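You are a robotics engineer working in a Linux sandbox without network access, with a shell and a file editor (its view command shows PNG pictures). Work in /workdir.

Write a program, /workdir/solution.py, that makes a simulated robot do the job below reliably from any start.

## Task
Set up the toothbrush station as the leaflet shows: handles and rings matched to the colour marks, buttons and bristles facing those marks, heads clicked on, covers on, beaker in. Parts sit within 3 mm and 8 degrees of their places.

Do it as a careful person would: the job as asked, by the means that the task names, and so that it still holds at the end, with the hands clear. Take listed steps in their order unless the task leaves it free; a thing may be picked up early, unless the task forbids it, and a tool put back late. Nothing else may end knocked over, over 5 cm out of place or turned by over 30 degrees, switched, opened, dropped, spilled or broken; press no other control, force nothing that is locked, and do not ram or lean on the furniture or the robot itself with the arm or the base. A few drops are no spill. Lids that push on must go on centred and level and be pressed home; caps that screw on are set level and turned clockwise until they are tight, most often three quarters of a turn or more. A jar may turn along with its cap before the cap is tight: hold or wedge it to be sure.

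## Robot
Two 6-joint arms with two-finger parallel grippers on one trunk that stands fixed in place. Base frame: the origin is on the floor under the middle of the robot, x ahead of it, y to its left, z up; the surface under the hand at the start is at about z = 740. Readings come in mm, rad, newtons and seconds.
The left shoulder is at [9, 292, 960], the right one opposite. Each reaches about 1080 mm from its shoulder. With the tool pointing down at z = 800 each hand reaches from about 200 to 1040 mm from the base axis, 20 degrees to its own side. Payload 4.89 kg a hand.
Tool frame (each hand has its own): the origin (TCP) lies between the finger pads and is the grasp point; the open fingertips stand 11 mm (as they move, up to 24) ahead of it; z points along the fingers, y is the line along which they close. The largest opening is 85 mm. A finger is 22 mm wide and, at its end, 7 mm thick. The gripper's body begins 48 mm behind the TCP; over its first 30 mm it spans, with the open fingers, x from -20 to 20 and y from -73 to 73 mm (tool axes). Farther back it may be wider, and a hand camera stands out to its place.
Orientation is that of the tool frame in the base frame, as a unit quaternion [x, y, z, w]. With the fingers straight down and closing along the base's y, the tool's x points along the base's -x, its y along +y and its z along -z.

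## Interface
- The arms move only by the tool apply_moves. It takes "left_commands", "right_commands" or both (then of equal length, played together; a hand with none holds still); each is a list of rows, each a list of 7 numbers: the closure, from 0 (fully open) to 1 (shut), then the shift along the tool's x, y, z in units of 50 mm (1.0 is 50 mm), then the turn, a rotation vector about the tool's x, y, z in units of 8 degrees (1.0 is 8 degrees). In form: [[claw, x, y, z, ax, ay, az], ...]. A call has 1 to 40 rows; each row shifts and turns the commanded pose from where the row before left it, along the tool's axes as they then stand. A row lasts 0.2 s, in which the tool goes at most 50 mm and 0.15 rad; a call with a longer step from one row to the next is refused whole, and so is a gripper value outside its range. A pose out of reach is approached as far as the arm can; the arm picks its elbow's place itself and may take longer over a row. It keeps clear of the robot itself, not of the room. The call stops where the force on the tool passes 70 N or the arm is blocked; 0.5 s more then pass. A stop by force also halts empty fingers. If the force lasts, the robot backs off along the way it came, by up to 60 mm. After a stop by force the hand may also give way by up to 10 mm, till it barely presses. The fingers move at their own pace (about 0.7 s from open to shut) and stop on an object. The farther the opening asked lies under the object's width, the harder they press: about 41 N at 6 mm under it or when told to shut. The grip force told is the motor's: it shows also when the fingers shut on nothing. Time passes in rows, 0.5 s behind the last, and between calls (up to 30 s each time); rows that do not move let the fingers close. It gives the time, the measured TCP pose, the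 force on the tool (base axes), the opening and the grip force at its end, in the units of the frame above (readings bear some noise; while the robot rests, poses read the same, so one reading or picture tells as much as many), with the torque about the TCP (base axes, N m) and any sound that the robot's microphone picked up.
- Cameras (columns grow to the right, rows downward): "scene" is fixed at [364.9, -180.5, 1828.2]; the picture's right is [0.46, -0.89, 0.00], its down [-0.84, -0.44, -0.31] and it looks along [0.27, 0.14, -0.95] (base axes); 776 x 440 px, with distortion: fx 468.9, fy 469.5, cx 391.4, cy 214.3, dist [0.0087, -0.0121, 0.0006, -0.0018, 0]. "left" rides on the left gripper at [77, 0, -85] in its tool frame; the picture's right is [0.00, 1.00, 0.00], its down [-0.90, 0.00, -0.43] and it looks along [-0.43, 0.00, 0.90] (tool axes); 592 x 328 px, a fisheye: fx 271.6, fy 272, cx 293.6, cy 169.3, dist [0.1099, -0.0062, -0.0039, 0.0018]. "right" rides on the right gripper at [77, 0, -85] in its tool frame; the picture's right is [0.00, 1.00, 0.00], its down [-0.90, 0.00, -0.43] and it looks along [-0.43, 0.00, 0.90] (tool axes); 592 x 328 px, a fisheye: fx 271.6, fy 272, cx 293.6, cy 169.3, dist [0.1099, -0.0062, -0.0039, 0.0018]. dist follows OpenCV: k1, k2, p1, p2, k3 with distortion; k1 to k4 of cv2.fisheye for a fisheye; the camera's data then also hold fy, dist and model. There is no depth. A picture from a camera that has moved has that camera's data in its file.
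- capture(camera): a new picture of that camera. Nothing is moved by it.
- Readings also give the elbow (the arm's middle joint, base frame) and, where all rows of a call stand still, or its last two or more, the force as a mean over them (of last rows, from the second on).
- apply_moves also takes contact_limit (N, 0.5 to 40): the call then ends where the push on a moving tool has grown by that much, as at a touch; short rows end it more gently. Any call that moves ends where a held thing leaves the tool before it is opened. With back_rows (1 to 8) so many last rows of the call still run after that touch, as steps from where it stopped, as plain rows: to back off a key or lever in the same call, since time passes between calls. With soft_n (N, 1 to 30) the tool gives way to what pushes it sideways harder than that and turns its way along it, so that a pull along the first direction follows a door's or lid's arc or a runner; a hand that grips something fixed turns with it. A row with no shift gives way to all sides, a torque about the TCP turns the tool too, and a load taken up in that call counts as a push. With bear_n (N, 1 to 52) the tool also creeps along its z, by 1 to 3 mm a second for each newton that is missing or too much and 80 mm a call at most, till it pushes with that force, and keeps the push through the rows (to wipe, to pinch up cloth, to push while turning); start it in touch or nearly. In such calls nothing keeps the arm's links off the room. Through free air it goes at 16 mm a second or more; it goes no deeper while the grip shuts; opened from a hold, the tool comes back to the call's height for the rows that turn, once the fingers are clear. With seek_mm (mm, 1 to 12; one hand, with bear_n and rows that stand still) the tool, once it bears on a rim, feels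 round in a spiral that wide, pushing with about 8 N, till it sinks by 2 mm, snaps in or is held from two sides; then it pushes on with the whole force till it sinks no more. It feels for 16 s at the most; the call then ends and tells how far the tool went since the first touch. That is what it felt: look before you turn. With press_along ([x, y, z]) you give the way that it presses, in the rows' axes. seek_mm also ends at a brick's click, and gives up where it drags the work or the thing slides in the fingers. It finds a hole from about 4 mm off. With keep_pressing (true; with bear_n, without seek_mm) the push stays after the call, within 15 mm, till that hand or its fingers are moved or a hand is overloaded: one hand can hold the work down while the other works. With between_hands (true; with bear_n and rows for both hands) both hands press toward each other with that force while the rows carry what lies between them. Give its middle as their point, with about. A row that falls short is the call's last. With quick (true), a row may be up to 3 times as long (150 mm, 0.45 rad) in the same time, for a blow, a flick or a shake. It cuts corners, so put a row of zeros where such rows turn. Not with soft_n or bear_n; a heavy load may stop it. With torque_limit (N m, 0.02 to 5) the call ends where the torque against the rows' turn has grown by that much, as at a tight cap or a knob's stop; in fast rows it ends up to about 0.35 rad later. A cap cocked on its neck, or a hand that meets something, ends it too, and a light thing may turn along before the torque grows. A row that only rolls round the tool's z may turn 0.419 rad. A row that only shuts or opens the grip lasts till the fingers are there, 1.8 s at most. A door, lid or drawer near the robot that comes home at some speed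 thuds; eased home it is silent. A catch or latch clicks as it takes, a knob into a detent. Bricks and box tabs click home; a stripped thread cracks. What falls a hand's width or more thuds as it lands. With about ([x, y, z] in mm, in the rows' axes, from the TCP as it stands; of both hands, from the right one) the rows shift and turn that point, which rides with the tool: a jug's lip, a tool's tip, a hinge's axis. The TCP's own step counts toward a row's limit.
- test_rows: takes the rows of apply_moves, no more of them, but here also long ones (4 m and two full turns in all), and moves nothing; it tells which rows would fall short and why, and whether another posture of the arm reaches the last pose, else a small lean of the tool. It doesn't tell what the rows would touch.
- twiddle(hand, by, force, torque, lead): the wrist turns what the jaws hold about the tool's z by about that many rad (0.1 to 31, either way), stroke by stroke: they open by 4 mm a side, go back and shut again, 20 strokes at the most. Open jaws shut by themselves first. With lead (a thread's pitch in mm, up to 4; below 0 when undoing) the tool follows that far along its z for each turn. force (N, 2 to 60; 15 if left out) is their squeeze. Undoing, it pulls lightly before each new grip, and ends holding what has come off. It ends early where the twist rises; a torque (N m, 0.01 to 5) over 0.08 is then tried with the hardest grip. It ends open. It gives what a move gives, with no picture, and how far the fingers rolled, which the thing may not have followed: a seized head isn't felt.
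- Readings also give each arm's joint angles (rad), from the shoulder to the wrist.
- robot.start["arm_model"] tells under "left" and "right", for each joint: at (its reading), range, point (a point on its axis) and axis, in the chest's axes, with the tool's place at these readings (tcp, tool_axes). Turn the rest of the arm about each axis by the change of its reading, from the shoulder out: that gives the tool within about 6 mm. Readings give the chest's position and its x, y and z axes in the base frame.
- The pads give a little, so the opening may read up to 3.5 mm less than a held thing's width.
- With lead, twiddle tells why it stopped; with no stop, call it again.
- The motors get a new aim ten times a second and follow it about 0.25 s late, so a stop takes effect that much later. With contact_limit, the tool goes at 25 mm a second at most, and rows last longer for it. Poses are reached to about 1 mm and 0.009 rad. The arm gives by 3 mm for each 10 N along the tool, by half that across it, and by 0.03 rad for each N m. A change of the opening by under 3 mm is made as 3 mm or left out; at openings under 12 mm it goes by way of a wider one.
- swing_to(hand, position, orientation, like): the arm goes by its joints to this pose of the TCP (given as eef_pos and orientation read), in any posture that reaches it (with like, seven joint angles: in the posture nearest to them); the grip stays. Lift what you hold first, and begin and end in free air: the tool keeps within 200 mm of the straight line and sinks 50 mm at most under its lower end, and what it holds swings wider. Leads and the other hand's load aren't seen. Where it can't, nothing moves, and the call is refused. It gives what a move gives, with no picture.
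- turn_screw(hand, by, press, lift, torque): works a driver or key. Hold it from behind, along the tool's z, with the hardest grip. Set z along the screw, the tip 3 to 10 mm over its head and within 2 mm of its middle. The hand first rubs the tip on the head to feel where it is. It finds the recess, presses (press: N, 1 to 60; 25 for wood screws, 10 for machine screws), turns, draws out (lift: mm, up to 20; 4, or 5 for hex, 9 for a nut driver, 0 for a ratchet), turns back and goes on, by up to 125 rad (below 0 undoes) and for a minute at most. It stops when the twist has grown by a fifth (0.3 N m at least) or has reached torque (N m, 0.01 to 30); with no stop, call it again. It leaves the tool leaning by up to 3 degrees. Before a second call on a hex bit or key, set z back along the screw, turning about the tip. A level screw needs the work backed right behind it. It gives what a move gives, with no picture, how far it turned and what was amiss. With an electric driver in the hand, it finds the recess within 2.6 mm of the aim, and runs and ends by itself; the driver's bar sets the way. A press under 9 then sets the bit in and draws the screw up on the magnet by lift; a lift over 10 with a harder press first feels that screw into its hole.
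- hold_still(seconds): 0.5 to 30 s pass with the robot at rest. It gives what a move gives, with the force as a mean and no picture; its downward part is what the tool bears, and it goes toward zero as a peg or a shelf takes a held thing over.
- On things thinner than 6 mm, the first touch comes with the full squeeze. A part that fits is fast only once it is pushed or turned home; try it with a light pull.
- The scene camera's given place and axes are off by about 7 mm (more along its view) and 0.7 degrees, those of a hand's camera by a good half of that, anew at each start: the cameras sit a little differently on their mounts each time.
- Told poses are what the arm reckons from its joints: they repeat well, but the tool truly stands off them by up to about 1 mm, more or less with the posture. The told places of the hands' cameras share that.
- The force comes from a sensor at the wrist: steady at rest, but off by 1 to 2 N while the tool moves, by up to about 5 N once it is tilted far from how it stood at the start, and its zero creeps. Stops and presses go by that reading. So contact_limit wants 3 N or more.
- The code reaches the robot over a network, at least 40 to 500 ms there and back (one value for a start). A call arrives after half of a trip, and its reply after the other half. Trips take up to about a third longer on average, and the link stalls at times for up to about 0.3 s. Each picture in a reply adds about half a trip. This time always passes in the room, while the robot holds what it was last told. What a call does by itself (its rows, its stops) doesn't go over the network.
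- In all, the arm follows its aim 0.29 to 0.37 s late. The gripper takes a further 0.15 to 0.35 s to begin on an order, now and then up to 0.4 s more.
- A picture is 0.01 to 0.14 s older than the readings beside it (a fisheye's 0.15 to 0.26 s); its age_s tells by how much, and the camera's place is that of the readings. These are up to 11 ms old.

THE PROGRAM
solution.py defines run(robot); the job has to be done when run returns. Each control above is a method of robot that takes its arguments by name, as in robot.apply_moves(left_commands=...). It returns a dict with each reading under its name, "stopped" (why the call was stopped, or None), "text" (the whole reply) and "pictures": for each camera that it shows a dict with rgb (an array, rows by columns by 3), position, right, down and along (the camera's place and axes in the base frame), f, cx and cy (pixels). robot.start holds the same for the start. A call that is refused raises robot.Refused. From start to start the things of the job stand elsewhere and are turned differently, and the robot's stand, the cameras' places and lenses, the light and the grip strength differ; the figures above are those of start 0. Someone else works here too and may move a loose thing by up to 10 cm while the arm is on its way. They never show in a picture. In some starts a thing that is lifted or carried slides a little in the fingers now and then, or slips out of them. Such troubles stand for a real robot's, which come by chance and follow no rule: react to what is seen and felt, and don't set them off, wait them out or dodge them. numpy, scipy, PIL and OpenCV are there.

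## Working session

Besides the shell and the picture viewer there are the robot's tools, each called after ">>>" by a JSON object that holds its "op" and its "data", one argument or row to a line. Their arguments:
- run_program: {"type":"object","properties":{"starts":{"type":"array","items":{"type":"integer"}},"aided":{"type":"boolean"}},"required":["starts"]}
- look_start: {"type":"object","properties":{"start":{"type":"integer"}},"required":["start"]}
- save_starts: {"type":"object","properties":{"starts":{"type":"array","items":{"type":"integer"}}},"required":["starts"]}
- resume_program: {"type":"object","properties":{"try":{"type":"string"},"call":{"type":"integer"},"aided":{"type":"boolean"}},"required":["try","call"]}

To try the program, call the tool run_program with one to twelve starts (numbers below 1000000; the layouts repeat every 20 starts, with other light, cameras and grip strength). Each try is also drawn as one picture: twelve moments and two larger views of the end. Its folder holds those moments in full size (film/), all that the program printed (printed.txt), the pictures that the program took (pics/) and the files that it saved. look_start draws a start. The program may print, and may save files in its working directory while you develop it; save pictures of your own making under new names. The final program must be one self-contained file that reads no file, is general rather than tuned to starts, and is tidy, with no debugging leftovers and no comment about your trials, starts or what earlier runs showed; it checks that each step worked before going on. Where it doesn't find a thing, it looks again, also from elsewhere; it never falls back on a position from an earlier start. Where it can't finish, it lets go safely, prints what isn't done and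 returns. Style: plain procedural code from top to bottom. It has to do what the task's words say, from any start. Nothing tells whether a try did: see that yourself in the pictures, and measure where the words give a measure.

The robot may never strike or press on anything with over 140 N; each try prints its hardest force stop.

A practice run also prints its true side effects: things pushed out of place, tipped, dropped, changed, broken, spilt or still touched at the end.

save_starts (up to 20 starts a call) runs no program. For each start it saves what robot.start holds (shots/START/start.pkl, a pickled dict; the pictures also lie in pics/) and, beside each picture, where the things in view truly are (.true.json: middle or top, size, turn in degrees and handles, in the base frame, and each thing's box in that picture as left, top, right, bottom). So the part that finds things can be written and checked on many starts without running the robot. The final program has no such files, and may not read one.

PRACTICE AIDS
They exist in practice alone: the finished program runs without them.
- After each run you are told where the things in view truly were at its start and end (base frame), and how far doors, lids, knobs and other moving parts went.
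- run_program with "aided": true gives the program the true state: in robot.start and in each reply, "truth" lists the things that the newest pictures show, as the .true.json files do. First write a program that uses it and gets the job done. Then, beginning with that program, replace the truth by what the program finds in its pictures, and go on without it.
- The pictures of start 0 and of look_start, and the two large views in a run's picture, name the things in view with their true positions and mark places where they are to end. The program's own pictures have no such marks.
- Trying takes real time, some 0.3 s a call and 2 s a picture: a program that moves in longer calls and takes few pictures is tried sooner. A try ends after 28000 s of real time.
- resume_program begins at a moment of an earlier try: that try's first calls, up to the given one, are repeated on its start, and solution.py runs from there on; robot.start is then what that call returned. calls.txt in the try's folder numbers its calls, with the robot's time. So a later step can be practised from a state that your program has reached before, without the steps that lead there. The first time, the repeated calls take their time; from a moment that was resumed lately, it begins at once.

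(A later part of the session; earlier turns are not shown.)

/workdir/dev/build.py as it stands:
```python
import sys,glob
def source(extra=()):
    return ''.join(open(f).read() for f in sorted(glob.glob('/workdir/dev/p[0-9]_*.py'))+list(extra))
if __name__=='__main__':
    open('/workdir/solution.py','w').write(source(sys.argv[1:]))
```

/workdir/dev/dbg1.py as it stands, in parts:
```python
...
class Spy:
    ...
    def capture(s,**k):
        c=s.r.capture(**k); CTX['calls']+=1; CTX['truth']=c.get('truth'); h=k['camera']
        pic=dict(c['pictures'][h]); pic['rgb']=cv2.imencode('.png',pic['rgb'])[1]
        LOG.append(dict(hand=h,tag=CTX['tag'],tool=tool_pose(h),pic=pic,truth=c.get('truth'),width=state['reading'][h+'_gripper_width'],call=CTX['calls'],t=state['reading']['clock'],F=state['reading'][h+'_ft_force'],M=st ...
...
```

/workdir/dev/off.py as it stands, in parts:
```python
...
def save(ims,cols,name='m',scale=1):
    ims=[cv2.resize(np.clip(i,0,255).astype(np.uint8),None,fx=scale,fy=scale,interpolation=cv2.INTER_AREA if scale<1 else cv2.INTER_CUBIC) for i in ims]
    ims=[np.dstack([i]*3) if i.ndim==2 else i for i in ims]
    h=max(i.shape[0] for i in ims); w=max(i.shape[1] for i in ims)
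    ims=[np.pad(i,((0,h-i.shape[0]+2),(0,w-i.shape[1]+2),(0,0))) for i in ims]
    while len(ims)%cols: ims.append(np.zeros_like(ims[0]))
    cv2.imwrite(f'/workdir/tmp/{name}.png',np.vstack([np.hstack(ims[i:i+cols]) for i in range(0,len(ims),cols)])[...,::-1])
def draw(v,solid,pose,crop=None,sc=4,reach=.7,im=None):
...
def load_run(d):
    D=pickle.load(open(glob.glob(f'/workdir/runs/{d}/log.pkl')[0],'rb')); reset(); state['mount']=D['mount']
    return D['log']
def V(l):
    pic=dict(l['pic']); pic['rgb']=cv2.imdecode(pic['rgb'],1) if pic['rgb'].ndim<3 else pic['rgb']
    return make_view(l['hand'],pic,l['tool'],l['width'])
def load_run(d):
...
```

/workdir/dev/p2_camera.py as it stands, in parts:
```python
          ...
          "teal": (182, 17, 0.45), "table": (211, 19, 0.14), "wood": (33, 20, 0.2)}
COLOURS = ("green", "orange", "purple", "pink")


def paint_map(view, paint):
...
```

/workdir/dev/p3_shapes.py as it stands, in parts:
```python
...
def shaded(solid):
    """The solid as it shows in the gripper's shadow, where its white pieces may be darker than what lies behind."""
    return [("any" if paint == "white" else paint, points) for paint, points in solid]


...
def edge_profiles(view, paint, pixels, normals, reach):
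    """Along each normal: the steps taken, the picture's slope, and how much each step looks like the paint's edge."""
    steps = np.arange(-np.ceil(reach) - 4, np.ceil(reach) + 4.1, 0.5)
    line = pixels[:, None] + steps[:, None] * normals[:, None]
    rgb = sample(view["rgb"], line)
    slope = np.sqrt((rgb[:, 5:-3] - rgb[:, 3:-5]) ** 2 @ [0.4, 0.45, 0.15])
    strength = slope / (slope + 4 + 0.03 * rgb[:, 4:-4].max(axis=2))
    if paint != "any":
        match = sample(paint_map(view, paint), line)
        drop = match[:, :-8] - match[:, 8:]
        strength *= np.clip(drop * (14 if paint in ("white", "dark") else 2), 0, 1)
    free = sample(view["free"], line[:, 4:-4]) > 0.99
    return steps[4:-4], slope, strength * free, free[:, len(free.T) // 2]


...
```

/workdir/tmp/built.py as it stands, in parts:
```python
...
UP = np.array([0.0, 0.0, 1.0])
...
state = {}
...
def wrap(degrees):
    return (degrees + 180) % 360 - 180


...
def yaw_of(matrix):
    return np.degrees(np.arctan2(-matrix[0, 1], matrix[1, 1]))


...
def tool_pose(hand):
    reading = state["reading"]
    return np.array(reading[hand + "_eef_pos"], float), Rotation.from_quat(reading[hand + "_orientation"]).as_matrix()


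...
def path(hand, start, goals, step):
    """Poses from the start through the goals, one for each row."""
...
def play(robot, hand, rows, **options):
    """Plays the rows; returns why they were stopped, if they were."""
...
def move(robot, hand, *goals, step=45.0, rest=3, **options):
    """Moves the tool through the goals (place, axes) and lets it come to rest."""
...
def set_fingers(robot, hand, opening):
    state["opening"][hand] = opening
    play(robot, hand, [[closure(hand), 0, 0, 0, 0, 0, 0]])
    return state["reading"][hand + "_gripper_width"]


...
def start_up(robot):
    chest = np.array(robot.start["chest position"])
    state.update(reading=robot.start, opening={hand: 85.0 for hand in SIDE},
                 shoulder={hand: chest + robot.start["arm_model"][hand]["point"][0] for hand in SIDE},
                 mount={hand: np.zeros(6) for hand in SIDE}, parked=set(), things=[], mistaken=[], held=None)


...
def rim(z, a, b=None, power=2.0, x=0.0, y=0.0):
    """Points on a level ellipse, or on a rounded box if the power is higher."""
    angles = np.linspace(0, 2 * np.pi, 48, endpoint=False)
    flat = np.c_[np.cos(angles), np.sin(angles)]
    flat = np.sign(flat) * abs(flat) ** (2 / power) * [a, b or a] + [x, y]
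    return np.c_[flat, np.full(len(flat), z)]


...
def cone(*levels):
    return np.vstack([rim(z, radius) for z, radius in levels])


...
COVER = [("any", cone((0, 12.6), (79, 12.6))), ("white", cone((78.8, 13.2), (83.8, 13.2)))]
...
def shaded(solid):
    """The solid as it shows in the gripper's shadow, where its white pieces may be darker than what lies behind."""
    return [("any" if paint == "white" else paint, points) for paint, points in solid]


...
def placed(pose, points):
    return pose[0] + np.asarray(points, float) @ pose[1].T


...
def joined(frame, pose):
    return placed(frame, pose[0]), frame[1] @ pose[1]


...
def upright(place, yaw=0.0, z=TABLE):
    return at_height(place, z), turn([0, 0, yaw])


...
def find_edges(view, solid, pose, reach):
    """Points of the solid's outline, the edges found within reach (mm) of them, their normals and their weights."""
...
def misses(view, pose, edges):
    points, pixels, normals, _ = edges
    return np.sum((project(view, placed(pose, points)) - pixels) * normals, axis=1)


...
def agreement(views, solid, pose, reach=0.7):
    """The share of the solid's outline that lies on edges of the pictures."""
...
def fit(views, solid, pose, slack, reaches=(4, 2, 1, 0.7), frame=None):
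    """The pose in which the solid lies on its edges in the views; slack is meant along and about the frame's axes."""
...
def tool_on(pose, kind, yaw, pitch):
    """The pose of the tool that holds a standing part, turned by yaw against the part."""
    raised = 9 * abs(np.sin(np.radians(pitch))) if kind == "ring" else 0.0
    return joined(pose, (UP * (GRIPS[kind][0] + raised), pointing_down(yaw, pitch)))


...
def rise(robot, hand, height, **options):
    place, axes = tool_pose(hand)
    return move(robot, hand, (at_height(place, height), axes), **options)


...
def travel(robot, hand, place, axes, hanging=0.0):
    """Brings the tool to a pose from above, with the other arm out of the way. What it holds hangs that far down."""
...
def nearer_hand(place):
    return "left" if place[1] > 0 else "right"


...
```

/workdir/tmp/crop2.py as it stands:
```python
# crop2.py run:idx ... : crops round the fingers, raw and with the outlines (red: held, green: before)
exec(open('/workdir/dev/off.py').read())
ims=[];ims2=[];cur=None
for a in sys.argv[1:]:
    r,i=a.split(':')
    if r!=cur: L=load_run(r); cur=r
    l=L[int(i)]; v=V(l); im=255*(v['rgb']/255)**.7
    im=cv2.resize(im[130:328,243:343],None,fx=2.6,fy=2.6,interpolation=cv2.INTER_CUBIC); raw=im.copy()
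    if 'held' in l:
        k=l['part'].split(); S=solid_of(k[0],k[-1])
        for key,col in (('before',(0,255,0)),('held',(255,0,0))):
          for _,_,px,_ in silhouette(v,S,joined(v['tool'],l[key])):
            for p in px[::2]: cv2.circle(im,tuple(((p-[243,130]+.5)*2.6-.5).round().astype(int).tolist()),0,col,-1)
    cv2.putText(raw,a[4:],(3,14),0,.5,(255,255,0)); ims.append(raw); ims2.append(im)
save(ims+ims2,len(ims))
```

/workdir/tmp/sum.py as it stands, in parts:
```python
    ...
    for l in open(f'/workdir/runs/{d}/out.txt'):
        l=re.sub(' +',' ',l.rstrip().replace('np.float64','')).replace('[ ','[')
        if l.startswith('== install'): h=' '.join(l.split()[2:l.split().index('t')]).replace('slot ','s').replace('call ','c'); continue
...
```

View /workdir/tmp/m.png

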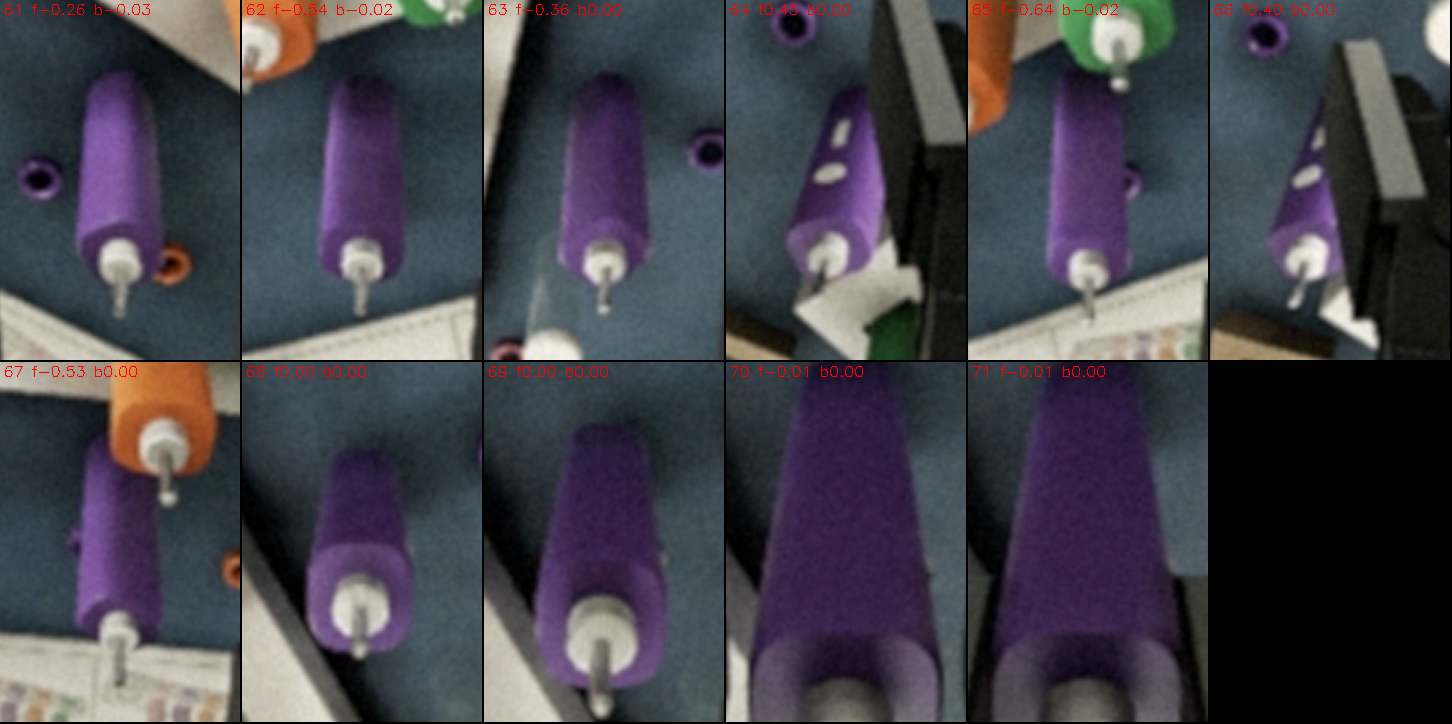

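```bash
cd /workdir && for d in runs/019_*; do awk '/^== /{on=($0~/install head/)} on && /  (pick|check)/' $d/out.txt | sed 's/np.float64//g' | awk -v d=$d '{print substr(d,10), $0}' | grep -E "pick" | sed -E 's/ +/ /g; s/pick #[0-9]+ \[[^]]*\]//' | cut -c1-120; done | sort -t'[' -k3 | head -50
```

```text
start10  w 13.70 39.00 [0, 0, 0] clear 8.94
start10  w 13.70 39.10 [180, 180, 0] clear 8.94
start11  w 13.60 39.40 [0, 0, 0] clear 8.94
start11  w 13.60 39.60 [0, 0, 0] clear 8.94
start12  w 13.70 40.70 [0, 0, 0] clear 8.94
start12  w 13.70 40.90 [0, 0, 0] clear 8.94
start13  w 13.60 36.60 [0, 0, 0] clear 8.94
start13  w 13.60 37.00 [0, 0, 0] clear 8.94
start6  w 12.80 36.50 [165, 165, 0] clear 8.94
start6  w 13.60 36.60 [180, 180, 0] clear 8.94
start7  w 12.90 47.60 [165, 165, 0] clear 8.94
start7  w 13.50 47.70 [180, 180, 0] clear 8.94
start8  w 13.70 43.50 [0, 0, 0] clear 8.94
start8  w 13.70 44.40 [0, 0, 0] clear 8.94
start9  w 13.70 48.40 [0, 0, 0] clear 8.94
start9  w 13.70 48.90 [0, 0, 0] clear 8.94
start11  w 13.60 40.00 err[-0.7 -0.8 0. ] yaw-2 [0, 0, 0] clear 8.94
start12  w 13.70 40.50 err[ 0.1 -1. -0. ] yaw-2 [0, 0, 0] clear 8.94
start12  w 13.70 40.50 err[-1.1 -0.9 -0. ] yaw-1 [0, 0, 0] clear 8.94
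start13  w 13.60 37.40 err[ 0.5 -0.4 0. ] yaw-0 [0, 0, 0] clear 8.94
start8  w 13.70 44.10 err[-0.4 -0.3 -0. ] yaw-5 [0, 0, 0] clear 8.94
start9  w 13.70 48.60 err[ 0.4 -1.4 0. ] yaw+2 [0, 0, 0] clear 8.94
start9  w 13.70 48.60 err[-1.1 -0.5 0. ] yaw-0 [0, 0, 0] clear 8.94
start13  w 13.10 37.00 err[-0.6 -0.5 0. ] yaw+2 [15, 15, 0] clear 8.94
start7  w 12.90 47.90 err[-0.5 0.1 0. ] yaw-7 [165, 165, 0] clear 8.94
start10  w 13.70 38.90 err[0.5 0.2 0. ] yaw+0 [180, 180, 0] clear 8.94
start6  w 13.60 36.70 err[-1.3 1.5 -1. ] yaw+1 [180, 180, 0] clear 8.94
start6  w 13.60 36.90 err[-0.4 1.1 0. ] yaw+2 [180, 180, 0] clear 8.94
start7  w 13.50 48.00 err[-0. 1.1 -0. ] yaw-0 [180, 180, 0] clear 8.94
start8  w 13.70 43.80 err[0.5 0.8 0. ] yaw-0 [180, 180, 0] clear 8.94
start10  w 13.30 39.10 err[-0.2 0.7 0. ] yaw+1 [195, 195, 0] clear 8.94
start11  w 13.30 40.10 err[-0.9 -0.8 0. ] yaw-4 truetilt2 [345, 345, 0] clear 8.94
```

```bash
cd /workdir && cat tmp/yaws.py; for d in runs/019_*; do echo -n "$d: "; awk '/^== /{on=($0~/install handle/)} on && /  (pick|placed|check)/' $d/out.txt | grep -oE "^  [a-z]+|yaw[+-][0-9]+|w [0-9.]+" | tr -d '\n' | sed 's/  check/ | /g; s/  pick/ /g; s/  placed/ /g; s/yaw/ /g'; echo; done; cat dev/dbg0.py; sed -n 1,40p dev/lib1.py
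```

```text
import pickle,sys,numpy as np
wrap=lambda d:(d+180)%360-180
for d in sys.argv[1:]:
    L=pickle.load(open(f'/workdir/runs/{d}/log.pkl','rb'))['log']; H={}; by=None; stage=''
    for i,l in enumerate(L):
        stage=l.get('part',stage).split()[0] if 'part' in l else stage
        for t in l['truth'] or []:
            if 'base' in t['name']: by=t['yaw']
            if 'handle' in t['name'] and abs(t['centre'][2]-828)<2 and by is not None and l.get('part','')!='handle '+t['name'].split()[0]:
                h=H.setdefault(t['name'].split()[0],[]); y=round(wrap(t['yaw']-by))
                if not h or abs(h[-1][1]-y)>1: h.append((stage[:2],y))
    print(d[4:],' | '.join(' '.join(f'{a}{b:+d}' for a,b in h) for h in H.values()))
runs/019_start10:  |  -2 w 26.90 -1  -1 |  +1 w 26.90 -1  -1 |  -0 w 26.90 -1  -1 |  -1 w 26.90 -1  -2
runs/019_start11:  |  -6 w 26.90 -2  -2 |  -5 w 26.90 -0  -1 |  +2 w 26.90 +1  +1 |  +2 w 26.90 +0  -0
runs/019_start12:  |  -2 w 26.80 +0  -1 |  -1 w 26.80 -1  -1 |  +1 w 26.80 +1  +0 |  +0 w 26.80 -2  -2
runs/019_start13:  |  +1 w 26.90 +0  +1 |  +1 w 26.90 +0  +0 |  +0 w 26.90 +0  +0 |  +180 w 26.90 -178  -178
runs/019_start6:  |  +1 w 26.80 -0  -0 |  +0 w 26.80 +1  -0 |  +1 w 26.80 +1  +1 |  -2 w 26.80 -1  -1
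runs/019_start7:  |  +0 w 26.70 -1  -1 |  -3 w 26.70 -1  -1 |  +2 w 26.70 +1  +1 |  +5 w 26.70 -2  -2
runs/019_start8:  |  +2 w 26.60 +1  -0 |  +4 w 26.60 -0  +1 |  +1 w 26.60 +2  +1 |  +4 w 26.60 +1  +1
runs/019_start9:  |  -0 w 26.60 -0  -0 |  -1 w 26.60 +0  -0 |  -1 w 26.60 +0  -3 |  -1 w 26.60 +0  +1
import pickle, time
LOG=[]; OUT=[]
def shot(robot,h,tag=''):
    c=robot.capture(camera=h)
    LOG.append(dict(hand=h,tag=tag,tool=tool_pose(h),pic=c['pictures'][h],truth=c.get('truth'),width=state['reading'][h+'_gripper_width']))
    return c
def save_log(): pickle.dump(LOG,open('log.pkl','wb'))
def P(*a):
    OUT.append(' '.join(str(np.round(x,2)) if isinstance(x,(np.ndarray,float)) else str(x) for x in a)); open('out.txt','w').write('\n'.join(OUT)+'\n')
def st(tag,h):
    r=state['reading']; P(tag,'p',tool_pose(h)[0],'F',r[h+'_ft_force'],'w',r[h+'_gripper_width'],r[h+'_gripper_force'],'stop:',r['stopped'],{k:v for k,v in r.items() if not k.startswith(('left','right','chest','truth','text','pictures','clock','stopped'))})
def tr(c,name,near=None):
    L=[t for t in c['truth'] if name in t['name']]
    if near is not None: L=sorted(L,key=lambda t:np.linalg.norm(np.array(t['centre'][:2])-near[:2]))[:1]
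    for t in L: P('   truth',t['name'],t['centre'],t['yaw'],t['tilt'],t['foot_top_z'])
import numpy as np, cv2, pickle, time
from scipy.spatial.transform import Rotation as Rot
TABLE=740.
S = {}
FLIP=np.diag([-1.,1.,-1.])
def unit(v): return v/np.linalg.norm(v)
def rz(a): return Rot.from_euler('z',a,degrees=True).as_matrix()
def wrap(a): return (a+180)%360-180
def note(r):
    S['last'] = r
    return r
def pose(h):
    r = S['last']
    return np.array(r[h+'_eef_pos'], float), Rot.from_quat(r[h+'_orientation']).as_matrix()
def down(yaw=0.0, pitch=0.0):
    return rz(yaw) @ Rot.from_euler('y', -pitch, degrees=True).as_matrix() @ FLIP
def azimuth(h,p):
    s=1 if h=='left' else -1
    d=p[:2]-[60,420*s]
    return np.degrees(np.arctan2(d[1],d[0])+s*np.arcsin(min(1,134/np.linalg.norm(d))))
def swing_twist(h,p,R):
    z=-R[:,2]; ax=np.cross([0,0,1.],z); n=np.linalg.norm(ax)
    sw=ax/max(n,1e-9)*np.arctan2(n,z[2])
    T=Rot.from_rotvec(-sw).as_matrix()@R@FLIP
    az=azimuth(h,p)
    return sw, az+wrap(np.degrees(np.arctan2(T[1,0],T[0,0]))-az)
def rows_to(h,p0,R0,p1,R1,claw,step=45.):
    s0,t0=swing_twist(h,p0,R0); s1,t1=swing_twist(h,p1,R1)
    n=int(max(1,np.ceil(np.linalg.norm(p1-p0)/step),np.ceil(np.hypot(np.linalg.norm(s1-s0),np.radians(t1-t0))/0.13)))
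    rows=[]; p,R=p0,R0
    for i in range(1,n+1):
        a=i/n; q=p0+a*(p1-p0); Q=Rot.from_rotvec(s0+a*(s1-s0)).as_matrix()@rz(t0+a*(t1-t0))@FLIP
        rows.append([float(v) for v in (claw,*(R.T@(q-p)/50),*(Rot.from_matrix(R.T@Q).as_rotvec(degrees=True)/8))])
        p,R=q,Q
    return rows
CLAW={'left':0.,'right':0.}
def claw_of(w): return float(np.clip(1-w/85,0,1))
def play(robot,h,rows,**kw):
    while rows:
        r = note(robot.apply_moves(**{h+'_commands': rows[:40]}, **kw))
```

```bash
cd /workdir && cat > dev/t_head.py <<'EOF'

_f=open('out.txt','w')
def P(*a): _f.write(' '.join(str(np.round(x,2)) if isinstance(x,(np.ndarray,float)) else str(x) for x in a)+'\n'); _f.flush()
def head_truth(robot,hand,near=None):
    T=[t for t in robot.capture(camera=hand)['truth'] if 'head' in t['name']]
    return min(T,key=lambda t:np.linalg.norm(np.array(t['centre'])[:2]-near[:2])) if near is not None else T
def run(robot):
    start_up(robot)
    T=[t for t in robot.start['truth'] if 'head' in t['name']]
    t=T[0]; hand=nearer_hand(t['centre']); P(t)
    pose=upright(placed(upright(t['centre'],t['yaw']),[0,1,0]),t['yaw'],748)
    state['opening'][hand]=28.5
    base=0 if abs(wrap(t['yaw']))<90 else 180
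    first=True
    for off in (22.5,27,32,22.5,18,13,22.5,-22.5,-28,-17,-22.5,0,4,8,45,49,67.5,72,90):
        tool=tool_on(pose,'head',base+off,0)
        if first: travel(robot,hand,tool[0]+UP*80,tool[1]); first=False
        move(robot,hand,tool,step=10.0,contact_limit=8)
        w=set_fingers(robot,hand,0)
        t1=head_truth(robot,hand,pose[0])
        play(robot,hand,[[1,0,0,0,0,0,0]]*15); w2=state['reading'][hand+'_gripper_width']
        t2=head_truth(robot,hand,pose[0])
        set_fingers(robot,hand,28.5)
        t3=head_truth(robot,hand,pose[0])
        ty=yaw_of(tool_pose(hand)[1])
        P('off',off,'rel before',wrap(ty-yaw_of(pose[1])-base),'w',w,w2,'rel',[round(float(wrap(ty-x['yaw']-base)),1) for x in (t1,t2,t3)],t3['centre'],t3['tilt'])
        pose=upright(placed(upright(t3['centre'],t3['yaw']),[0,1,0]),t3['yaw'],748)
    rise(robot,hand,1000)
EOF
python3 dev/build.py dev/t_head.py && python3 - <<'EOF'
import pickle
for s in (0,1,2):
    d=pickle.load(open(f'/workdir/shots/{s}/start.pkl','rb')); print(s,[ (t['centre'],t['yaw']) for t in d.get('truth',[]) if 'head' in t['name']], 'truth' in d)
EOF
```

```text
0 [] False
1 [] False
2 [] False
```

>>> {"op": "run_program", "data": {
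  "starts": [0],
  "aided": true
}}

```text
start 0: the program ran to its end; ended at 170 s after 136 calls; force stops 0; side effects: none; picture: runs/020_start0/film.png
truly, at the start (base frame, mm): charging base middle [552.0, -123.0, 757.0], turned -37.0 degrees; green brush handle middle [609.0, 42.0, 814.0], turned 41.0 degrees; green ring middle [526.0, 142.0, 744.0], turned -73.0 degrees; clear brush cover middle [760.0, -373.0, 782.0], turned -142.0 degrees; orange brush handle middle [695.0, 406.0, 814.0], turned -121.0 degrees; orange ring middle [606.0, 449.0, 744.0], turned 129.0 degrees; clear brush cover middle [729.0, -421.0, 782.0], turned -94.0 degrees; purple brush handle middle [538.0, 92.0, 814.0], turned -80.0 degrees; purple ring middle [666.0, 52.0, 744.0], turned -85.0 degrees; clear brush cover middle [750.0, -154.0, 782.0], turned -67.0 degrees; pink brush handle middle [842.0, -69.0, 814.0], turned -14.0 degrees; pink ring middle [767.0, 167.0, 744.0], turned 62.0 degrees; clear brush cover middle [823.0, -432.0, 782.0], turned 92.0 degrees; teal rinse beaker middle [751.0, -258.0, 781.0], turned 98.0 degrees; brush head middle [642.0, -307.0, 783.0], turned -69.0 degrees; brush head middle [638.0, -361.0, 783.0], turned -134.0 degrees
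truly, at the end (base frame, mm): charging base middle [552.0, -123.0, 757.0], turned -37.0 degrees; green brush handle middle [609.0, 42.0, 814.0], turned 41.0 degrees; green ring middle [526.0, 142.0, 744.0], turned -73.0 degrees; clear brush cover middle [760.0, -373.0, 782.0], turned -142.0 degrees; orange brush handle middle [695.0, 406.0, 814.0], turned -121.0 degrees; orange ring middle [606.0, 449.0, 744.0], turned 129.0 degrees; clear brush cover middle [729.0, -421.0, 782.0], turned -94.0 degrees; purple brush handle middle [538.0, 92.0, 814.0], turned -80.0 degrees; purple ring middle [666.0, 52.0, 744.0], turned -85.0 degrees; clear brush cover middle [750.0, -154.0, 782.0], turned -67.0 degrees; pink brush handle middle [842.0, -69.0, 814.0], turned -14.0 degrees; pink ring middle [767.0, 167.0, 744.0], turned 62.0 degrees; clear brush cover middle [823.0, -432.0, 782.0], turned 92.0 degrees; teal rinse beaker middle [751.0, -258.0, 781.0], turned 98.0 degrees; brush head middle [646.0, -305.0, 783.0], turned -67.0 degrees; brush head middle [642.0, -359.0, 783.0], turned -129.0 degrees
```

```bash
cd /workdir && cat runs/020_start0/out.txt | cut -c1-200
```

```text
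{'name': 'brush head', 'centre': [642.0, -307.0, 783.0], 'size': [14.0, 15.0, 70.0], 'yaw': -69.0, 'tilt': 0, 'foot_top_z': [748.0, 818.0]}
off 22.5 rel before 22.23 w 12.9 12.9 rel [22.2, 22.2, 22.2] [642.0, -307.0, 783.0] 0
off 27 rel before 27.06 w 12.9 12.9 rel [27.1, 27.1, 26.1] [642.0, -307.0, 783.0] 0
off 32 rel before 31.89 w 13.3 13.3 rel [31.9, 31.9, 31.9] [642.0, -307.0, 783.0] 0
off 22.5 rel before 22.57 w 12.9 12.9 rel [22.6, 22.6, 22.6] [642.0, -307.0, 783.0] 0
off 18 rel before 18.31 w 12.9 12.9 rel [20.3, 20.3, 20.3] [643.0, -307.0, 783.0] 0
off 13 rel before 12.77 w 13.3 13.3 rel [12.8, 12.8, 12.8] [643.0, -306.0, 783.0] 0
off 22.5 rel before 22.35 w 12.9 12.9 rel [22.4, 22.4, 22.4] [643.0, -307.0, 783.0] 0
off -22.5 rel before -22.27 w 12.9 12.9 rel [-22.3, -22.3, -22.3] [643.0, -307.0, 783.0] 0
off -28 rel before -28.03 w 13.3 13.3 rel [-28.0, -28.0, -28.0] [643.0, -307.0, 783.0] 0
off -17 rel before -17.08 w 13.3 13.3 rel [-16.1, -17.1, -17.1] [643.0, -307.0, 783.0] 0
off -22.5 rel before -22.43 w 12.9 12.9 rel [-22.4, -22.4, -22.4] [643.0, -307.0, 783.0] 0
off 0 rel before -0.21 w 13.7 13.7 rel [-0.2, -0.2, -0.2] [643.0, -307.0, 783.0] 0
off 4 rel before 4.08 w 13.7 13.7 rel [4.1, 4.1, 4.1] [643.0, -307.0, 783.0] 0
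off 8 rel before 8.15 w 13.7 13.7 rel [8.2, 8.2, 8.2] [643.0, -307.0, 783.0] 0
off 45 rel before 44.82 w 13.7 13.7 rel [44.8, 44.8, 44.8] [643.0, -307.0, 783.0] 0
off 49 rel before 49.13 w 13.7 13.7 rel [49.1, 49.1, 49.1] [643.0, -307.0, 783.0] 0
off 67.5 rel before 67.59 w 12.9 12.9 rel [67.6, 67.6, 67.6] [643.0, -307.0, 783.0] 0
off 72 rel before 70.23 w 12.9 12.9 rel [70.2, 70.2, 70.2] [643.0, -306.0, 783.0] 0
off 90 rel before 90.04 w 13.7 13.7 rel [87.0, 87.0, 87.0] [646.0, -305.0, 783.0] 0
```

```bash
cd /workdir
cat tmp/b1.py; cat tmp/b5.py
```

```text
exec(open('/workdir/dev/off.py').read())
def picks(kind):
    for s in range(6):
        L=load_run(f'018_start{s}')
        for i,l in enumerate(L):
            if l.get('part','').startswith(kind) and l['tag']=='pick_up':
                p=joined(l['tool'],l['before'])
                T=[t for j in range(i-6,i) for t in L[j]['truth'] if ' '+kind in t['name'] and np.linalg.norm(t['centre'][:2]-p[0][:2])<8]
                yield s,i,[V(L[j]) for j in range(i-6,i+1)],upright(p[0],yaw_of(p[1]),748 if kind=='head' else 740),(T[0] if T else None),l['part'].split()[-1]
def head(r=6.55,z1=26,r2=3.65,z2=42,r3=3.3,zd=63.7,rd=6.6,rb=4.9,yb=-8.3,y0=-1.7,y1=1.3,rk=5.6,y2=3):
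    return [("any", cone((0.5, r), (z1, r), (z2, r2))), ("any", cone((z2, r2), (58, r3))),("any",disc(zd,rb,yb,y0)),("any",np.vstack([disc(zd,rd,y0,y1),disc(zd,rk,y2)]))]
exec(open('/workdir/dev/off.py').read())
n=0
for s in range(6):
    L=load_run(f'018_start{s}'); held=None
    for i,l in enumerate(L):
        if 'held' not in l: continue
        k=l['part'].split(); part=dict(kind=k[0],solid=solid_of(k[0],k[-1])); S=shaded(part['solid']); v=V(l)
        if l['tag']=='pick_up':
            vs=[V(L[j]) for j in range(i-6,i)]; p=joined(l['tool'],l['before']); p=upright(p[0],yaw_of(p[1]),748 if k[0]=='head' else 740)
            p=fit(vs,S,p,(3,3,0,0,0,5*(k[0] in('head','handle'))),(3,2,1,.7)); p=fit(vs[-2:],S,p,(2,2,0,0,0,0),(2,1,.7))
            a,b=relative(v['tool'],p); q=fit([v],S,joined(v['tool'],(a*[1,0,1],b)),(.3,.3,0,0,0,0),(1.2,.7)); held=relative(v['tool'],q); cnt=0
            if abs(held[0]-a*[1,0,1]).max()>.7: print(s,i,l['part'],'post-grip shift',held[0]-a*[1,0,1])
            continue
        cnt+=1
        if cnt>5: continue
        r=measure_held(v,part,held); n+=1
        c=placed(joined(l['tool'],r),[0,-.9*(k[0]=='head'),{'handle':74.5,'ring':4.5,'head':35,'cover':42,'beaker':41}[k[0]]])
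        T=[t for t in l['truth'] if ' '+k[0] in t['name'] and k[-1] in t['name'] and np.linalg.norm(t['centre']-c)<30]
        e=(c-T[0]['centre'])@l['tool'][1] if T else np.zeros(3)
        if abs(r[0]-held[0]).max()>1e-6 or abs(e).max()>2: print(s,i,l['part'],'moved',r[0]-held[0],turn_of(r[1]@held[1].T),'ag %.2f %.2f'%(agreement([v],S,joined(v['tool'],held),.6),agreement([v],S,joined(v['tool'],r),.6)),'err',e if T else '')
        held=r
print(n)
```

```bash
cd /workdir && cat > tmp/ds.py <<'EOF'
exec(open('/workdir/dev/off.py').read())
import os
RUNS=[os.path.basename(d) for d in sorted(glob.glob('/workdir/runs/01[89]_*'))]
def picks(kind,runs=RUNS):
    for r in runs:
        L=load_run(r)
        for i,l in enumerate(L):
            if l.get('part','').startswith(kind) and l['tag']=='pick_up':
                p=joined(l['tool'],l['before'])
                T=[t for j in range(i-6,i) for t in L[j]['truth'] or [] if ' '+kind in t['name'] and np.linalg.norm(t['centre'][:2]-p[0][:2])<8]
                yield r,L,i,upright(p[0],yaw_of(p[1]),748 if kind=='head' else 740),(T[0] if T else None),l['part'].split()[-1]
EOF
cat > tmp/c4.py <<'EOF'
exec(open('/workdir/tmp/ds.py').read())
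D=[]
for r,L,i,p,t,c in picks('cover',RUNS[6:]):
    D.append(([V(L[j]) for j in range(i-3,i+1)],p))
print(len(D))
def cover(q):
    r0,r1,z1,z2,r2,z3=np.array([12.6,13.2,78.8,82.3,12.2,84])+q
    return [("any", cone((0, r0), (79, r0))), ("any", cone((z1, r1), (z2, r1),(z3,r2))),("any",rim(z3,r2))]
from scipy.optimize import least_squares
q=np.zeros(6)
for it in range(4):
    S=cover(q); A=[];b=[]
    for vs,p in D:
        p=fit(vs[:3],S,p,(2,2,0,0,0,0),(2,1,.7))
        for v in vs[:3]:
            E=find_edges(v,S,p,1.0 if it<2 else .6); e=misses(v,p,E); P=E[0]; rad=np.hypot(P[:,0],P[:,1]); out=np.c_[P[:,:2]/rad[:,None],0*rad]
            dr=(misses(v,p,[P+.01*out,*E[1:]])-e)/.01; dz=(misses(v,p,[P+.01*UP,*E[1:]])-e)/.01
            r0,r1,z1,z2,r2,z3=np.array([12.6,13.2,78.8,82.3,12.2,84])+q
            tube=(P[:,2]<z1-.1); a=abs(P[:,2]-z1)<.01; bb=abs(P[:,2]-z2)<.01; c=abs(P[:,2]-z3)<.01; side=(P[:,2]>z1)&(P[:,2]<z2)
            J=np.c_[dr*tube,dr*(a|bb|side),dz*a,dz*bb,dr*c,dz*c]; w=np.sqrt(E[3]/(1+(e/.6)**2))
            A.append(J*w[:,None]); b.append(e*w)
    A=np.vstack(A);b=np.concatenate(b); q=q-np.linalg.solve(A.T@A+np.eye(6)*20,A.T@b); print(np.array([12.6,13.2,78.8,82.3,12.2,84])+q, (A!=0).sum(0))
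S=cover(q); ims=[]
for vs,p in D[::6]:
    p=fit(vs[:3],S,p,(2,2,0,0,0,0),(2,1,.7))
    print([round(agreement([v],S,p,.6),2) for v in vs],[round(agreement([v],S[1:],p,.6),2) for v in vs],[round(agreement([v],shaded(COVER),p,.6),2) for v in vs])
    ims.append(draw(vs[2],S[1:],p,50,3))
save(ims,6)
EOF
python3 tmp/c4.py
```

```text
33
[12.77 13.17 78.9  82.68 12.2  84.  ] [7555 1682  211 1080    0    0]
[12.9  13.14 78.92 83.   12.2  84.  ] [7642 1479   31 1153    0    0]
[12.99 13.15 78.92 83.12 12.2  84.  ] [7708 1419    0 1251    0    0]
[13.05 13.15 78.92 83.15 12.2  84.  ] [7734 1494    0 1359    0    0]
[np.float64(0.5), np.float64(0.58), np.float64(0.58), np.float64(0.5)] [np.float64(0.56), np.float64(0.5), np.float64(0.42), np.float64(0.31)] [np.float64(0.52), np.float64(0.49), np.float64(0.43), np.float64(0.44)]
[np.float64(0.39), np.float64(0.4), np.float64(0.37), np.float64(0.18)] [np.float64(0.32), np.float64(0.3), np.float64(0.49), np.float64(0.24)] [np.float64(0.36), np.float64(0.41), np.float64(0.27), np.float64(0.25)]
[np.float64(0.55), np.float64(0.57), np.float64(0.56), np.float64(0.47)] [np.float64(0.5), np.float64(0.43), np.float64(0.38), np.float64(0.27)] [np.float64(0.55), np.float64(0.49), np.float64(0.48), np.float64(0.46)]
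[np.float64(0.54), np.float64(0.56), np.float64(0.56), np.float64(0.52)] [np.float64(0.45), np.float64(0.39), np.float64(0.3), np.float64(0.08)] [np.float64(0.55), np.float64(0.47), np.float64(0.44), np.float64(0.42)]
[np.float64(0.58), np.float64(0.61), np.float64(0.6), np.float64(0.54)] [np.float64(0.55), np.float64(0.55), np.float64(0.51), np.float64(0.24)] [np.float64(0.55), np.float64(0.56), np.float64(0.46), np.float64(0.39)]
[np.float64(0.54), np.float64(0.58), np.float64(0.58), np.float64(0.5)] [np.float64(0.53), np.float64(0.49), np.float64(0.52), np.float64(0.4)] [np.float64(0.52), np.float64(0.52), np.float64(0.51), np.float64(0.49)]
```

View /workdir/tmp/m.png

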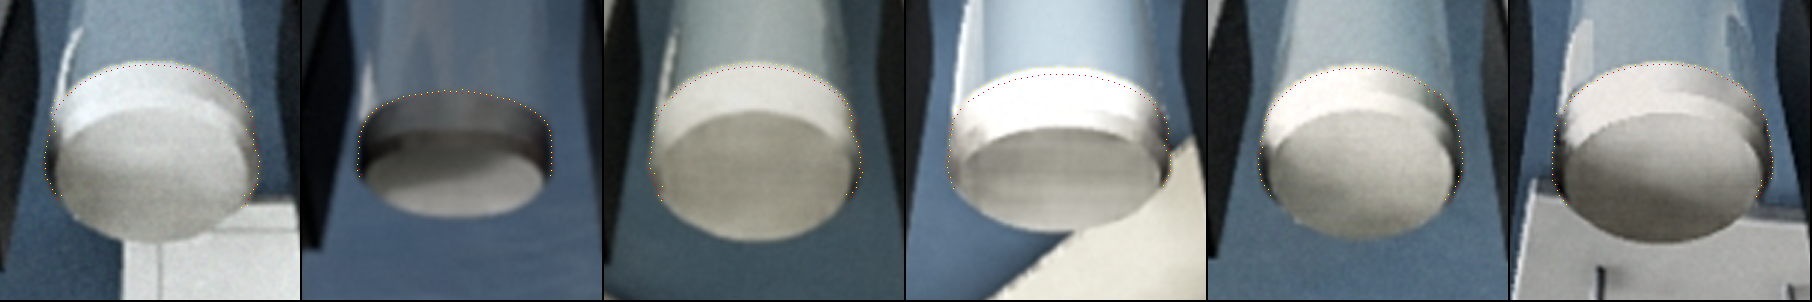

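```bash
cd /workdir && python3 - <<'EOF'
import re
s=open('dev/p3_shapes.py').read()
s=s.replace('''    if paint != "any":
        match''','''    if paint not in UNPAINTED:
        match''')
s=s.replace('''return [("any" if paint == "white" else paint, points) for paint, points in solid]''','''return [("shaded" if paint == "white" else paint, points) for paint, points in solid]''')
open('dev/p3_shapes.py','w').write(s)
s=open('dev/p2_camera.py').read()
s=s.replace('''COLOURS = ("green", "orange", "purple", "pink")
''','''COLOURS = ("green", "orange", "purple", "pink")
UNPAINTED = ("any", "clear", "shaded")
''')
open('dev/p2_camera.py','w').write(s)
s=open('tmp/c4.py').read()
s=s.replace('''[("any", cone((0, r0), (79, r0))), ("any", cone((z1''','''[("clear", cone((0, r0), (79, r0))), ("shaded", cone((z1''').replace("print([round","print(*[round").replace("for v in vs],[round","for v in vs],'|',*[round")
open('tmp/c4.py','w').write(s)
EOF
python3 tmp/c4.py
```

```text
33
[12.79 13.25 78.77 82.41 12.33 84.29] [7562 4989 3467 1086 6617 6617]
[12.93 13.28 78.71 82.42 12.42 84.42] [7606 4769 3469  835 6764 6764]
[13.   13.29 78.69 82.37 12.51 84.41] [7637 4643 3480  723 6499 6499]
[13.03 13.29 78.69 82.3  12.64 84.31] [7659 4502 3477  566 6585 6585]
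0.54 0.56 0.51 0.48 | 0.54 0.55 0.45 0.45 | 0.63 0.6 0.52 0.53
0.46 0.42 0.32 0.2 | 0.51 0.43 0.29 0.25 | 0.49 0.44 0.28 0.22
0.54 0.52 0.51 0.46 | 0.52 0.48 0.45 0.42 | 0.63 0.57 0.55 0.51
0.53 0.53 0.5 0.5 | 0.54 0.53 0.44 0.45 | 0.66 0.6 0.47 0.46
0.57 0.57 0.52 0.46 | 0.52 0.53 0.45 0.35 | 0.63 0.63 0.53 0.47
0.55 0.55 0.52 0.46 | 0.53 0.51 0.45 0.39 | 0.6 0.58 0.53 0.49
```

View /workdir/tmp/m.png

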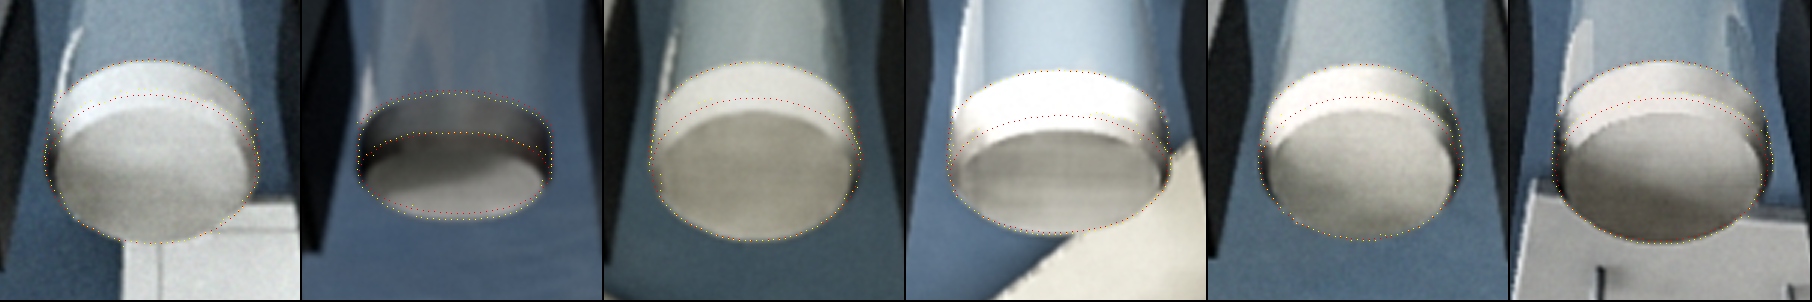

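```bash
cd /workdir && sed -i 's/\[12.6,13.2,78.8,82.3,12.2,84\]/[13.0,13.25,78.7,83.5,11.6,85.2]/g' tmp/c4.py && python3 tmp/c4.py
```

```text
33
[13.04 13.24 78.6  83.32 11.65 85.29] [7674 6409 3467 2336 6515 6515]
[13.06 13.25 78.57 83.19 11.67 85.32] [7691 5968 3465 1912 6528 6528]
[13.06 13.25 78.55 83.11 11.69 85.33] [7694 5794 3463 1758 6528 6528]
[13.07 13.26 78.55 83.05 11.69 85.33] [7692 5732 3467 1704 6537 6537]
0.51 0.58 0.57 0.54 | 0.51 0.58 0.55 0.54 | 0.61 0.56 0.51 0.52
0.42 0.47 0.41 0.22 | 0.45 0.5 0.45 0.28 | 0.42 0.44 0.31 0.24
0.55 0.58 0.6 0.54 | 0.52 0.58 0.59 0.55 | 0.62 0.55 0.54 0.51
0.49 0.53 0.61 0.61 | 0.49 0.51 0.63 0.63 | 0.65 0.58 0.47 0.46
0.56 0.61 0.62 0.54 | 0.52 0.6 0.61 0.48 | 0.6 0.6 0.51 0.44
0.53 0.58 0.65 0.6 | 0.5 0.57 0.67 0.63 | 0.56 0.53 0.53 0.51
```

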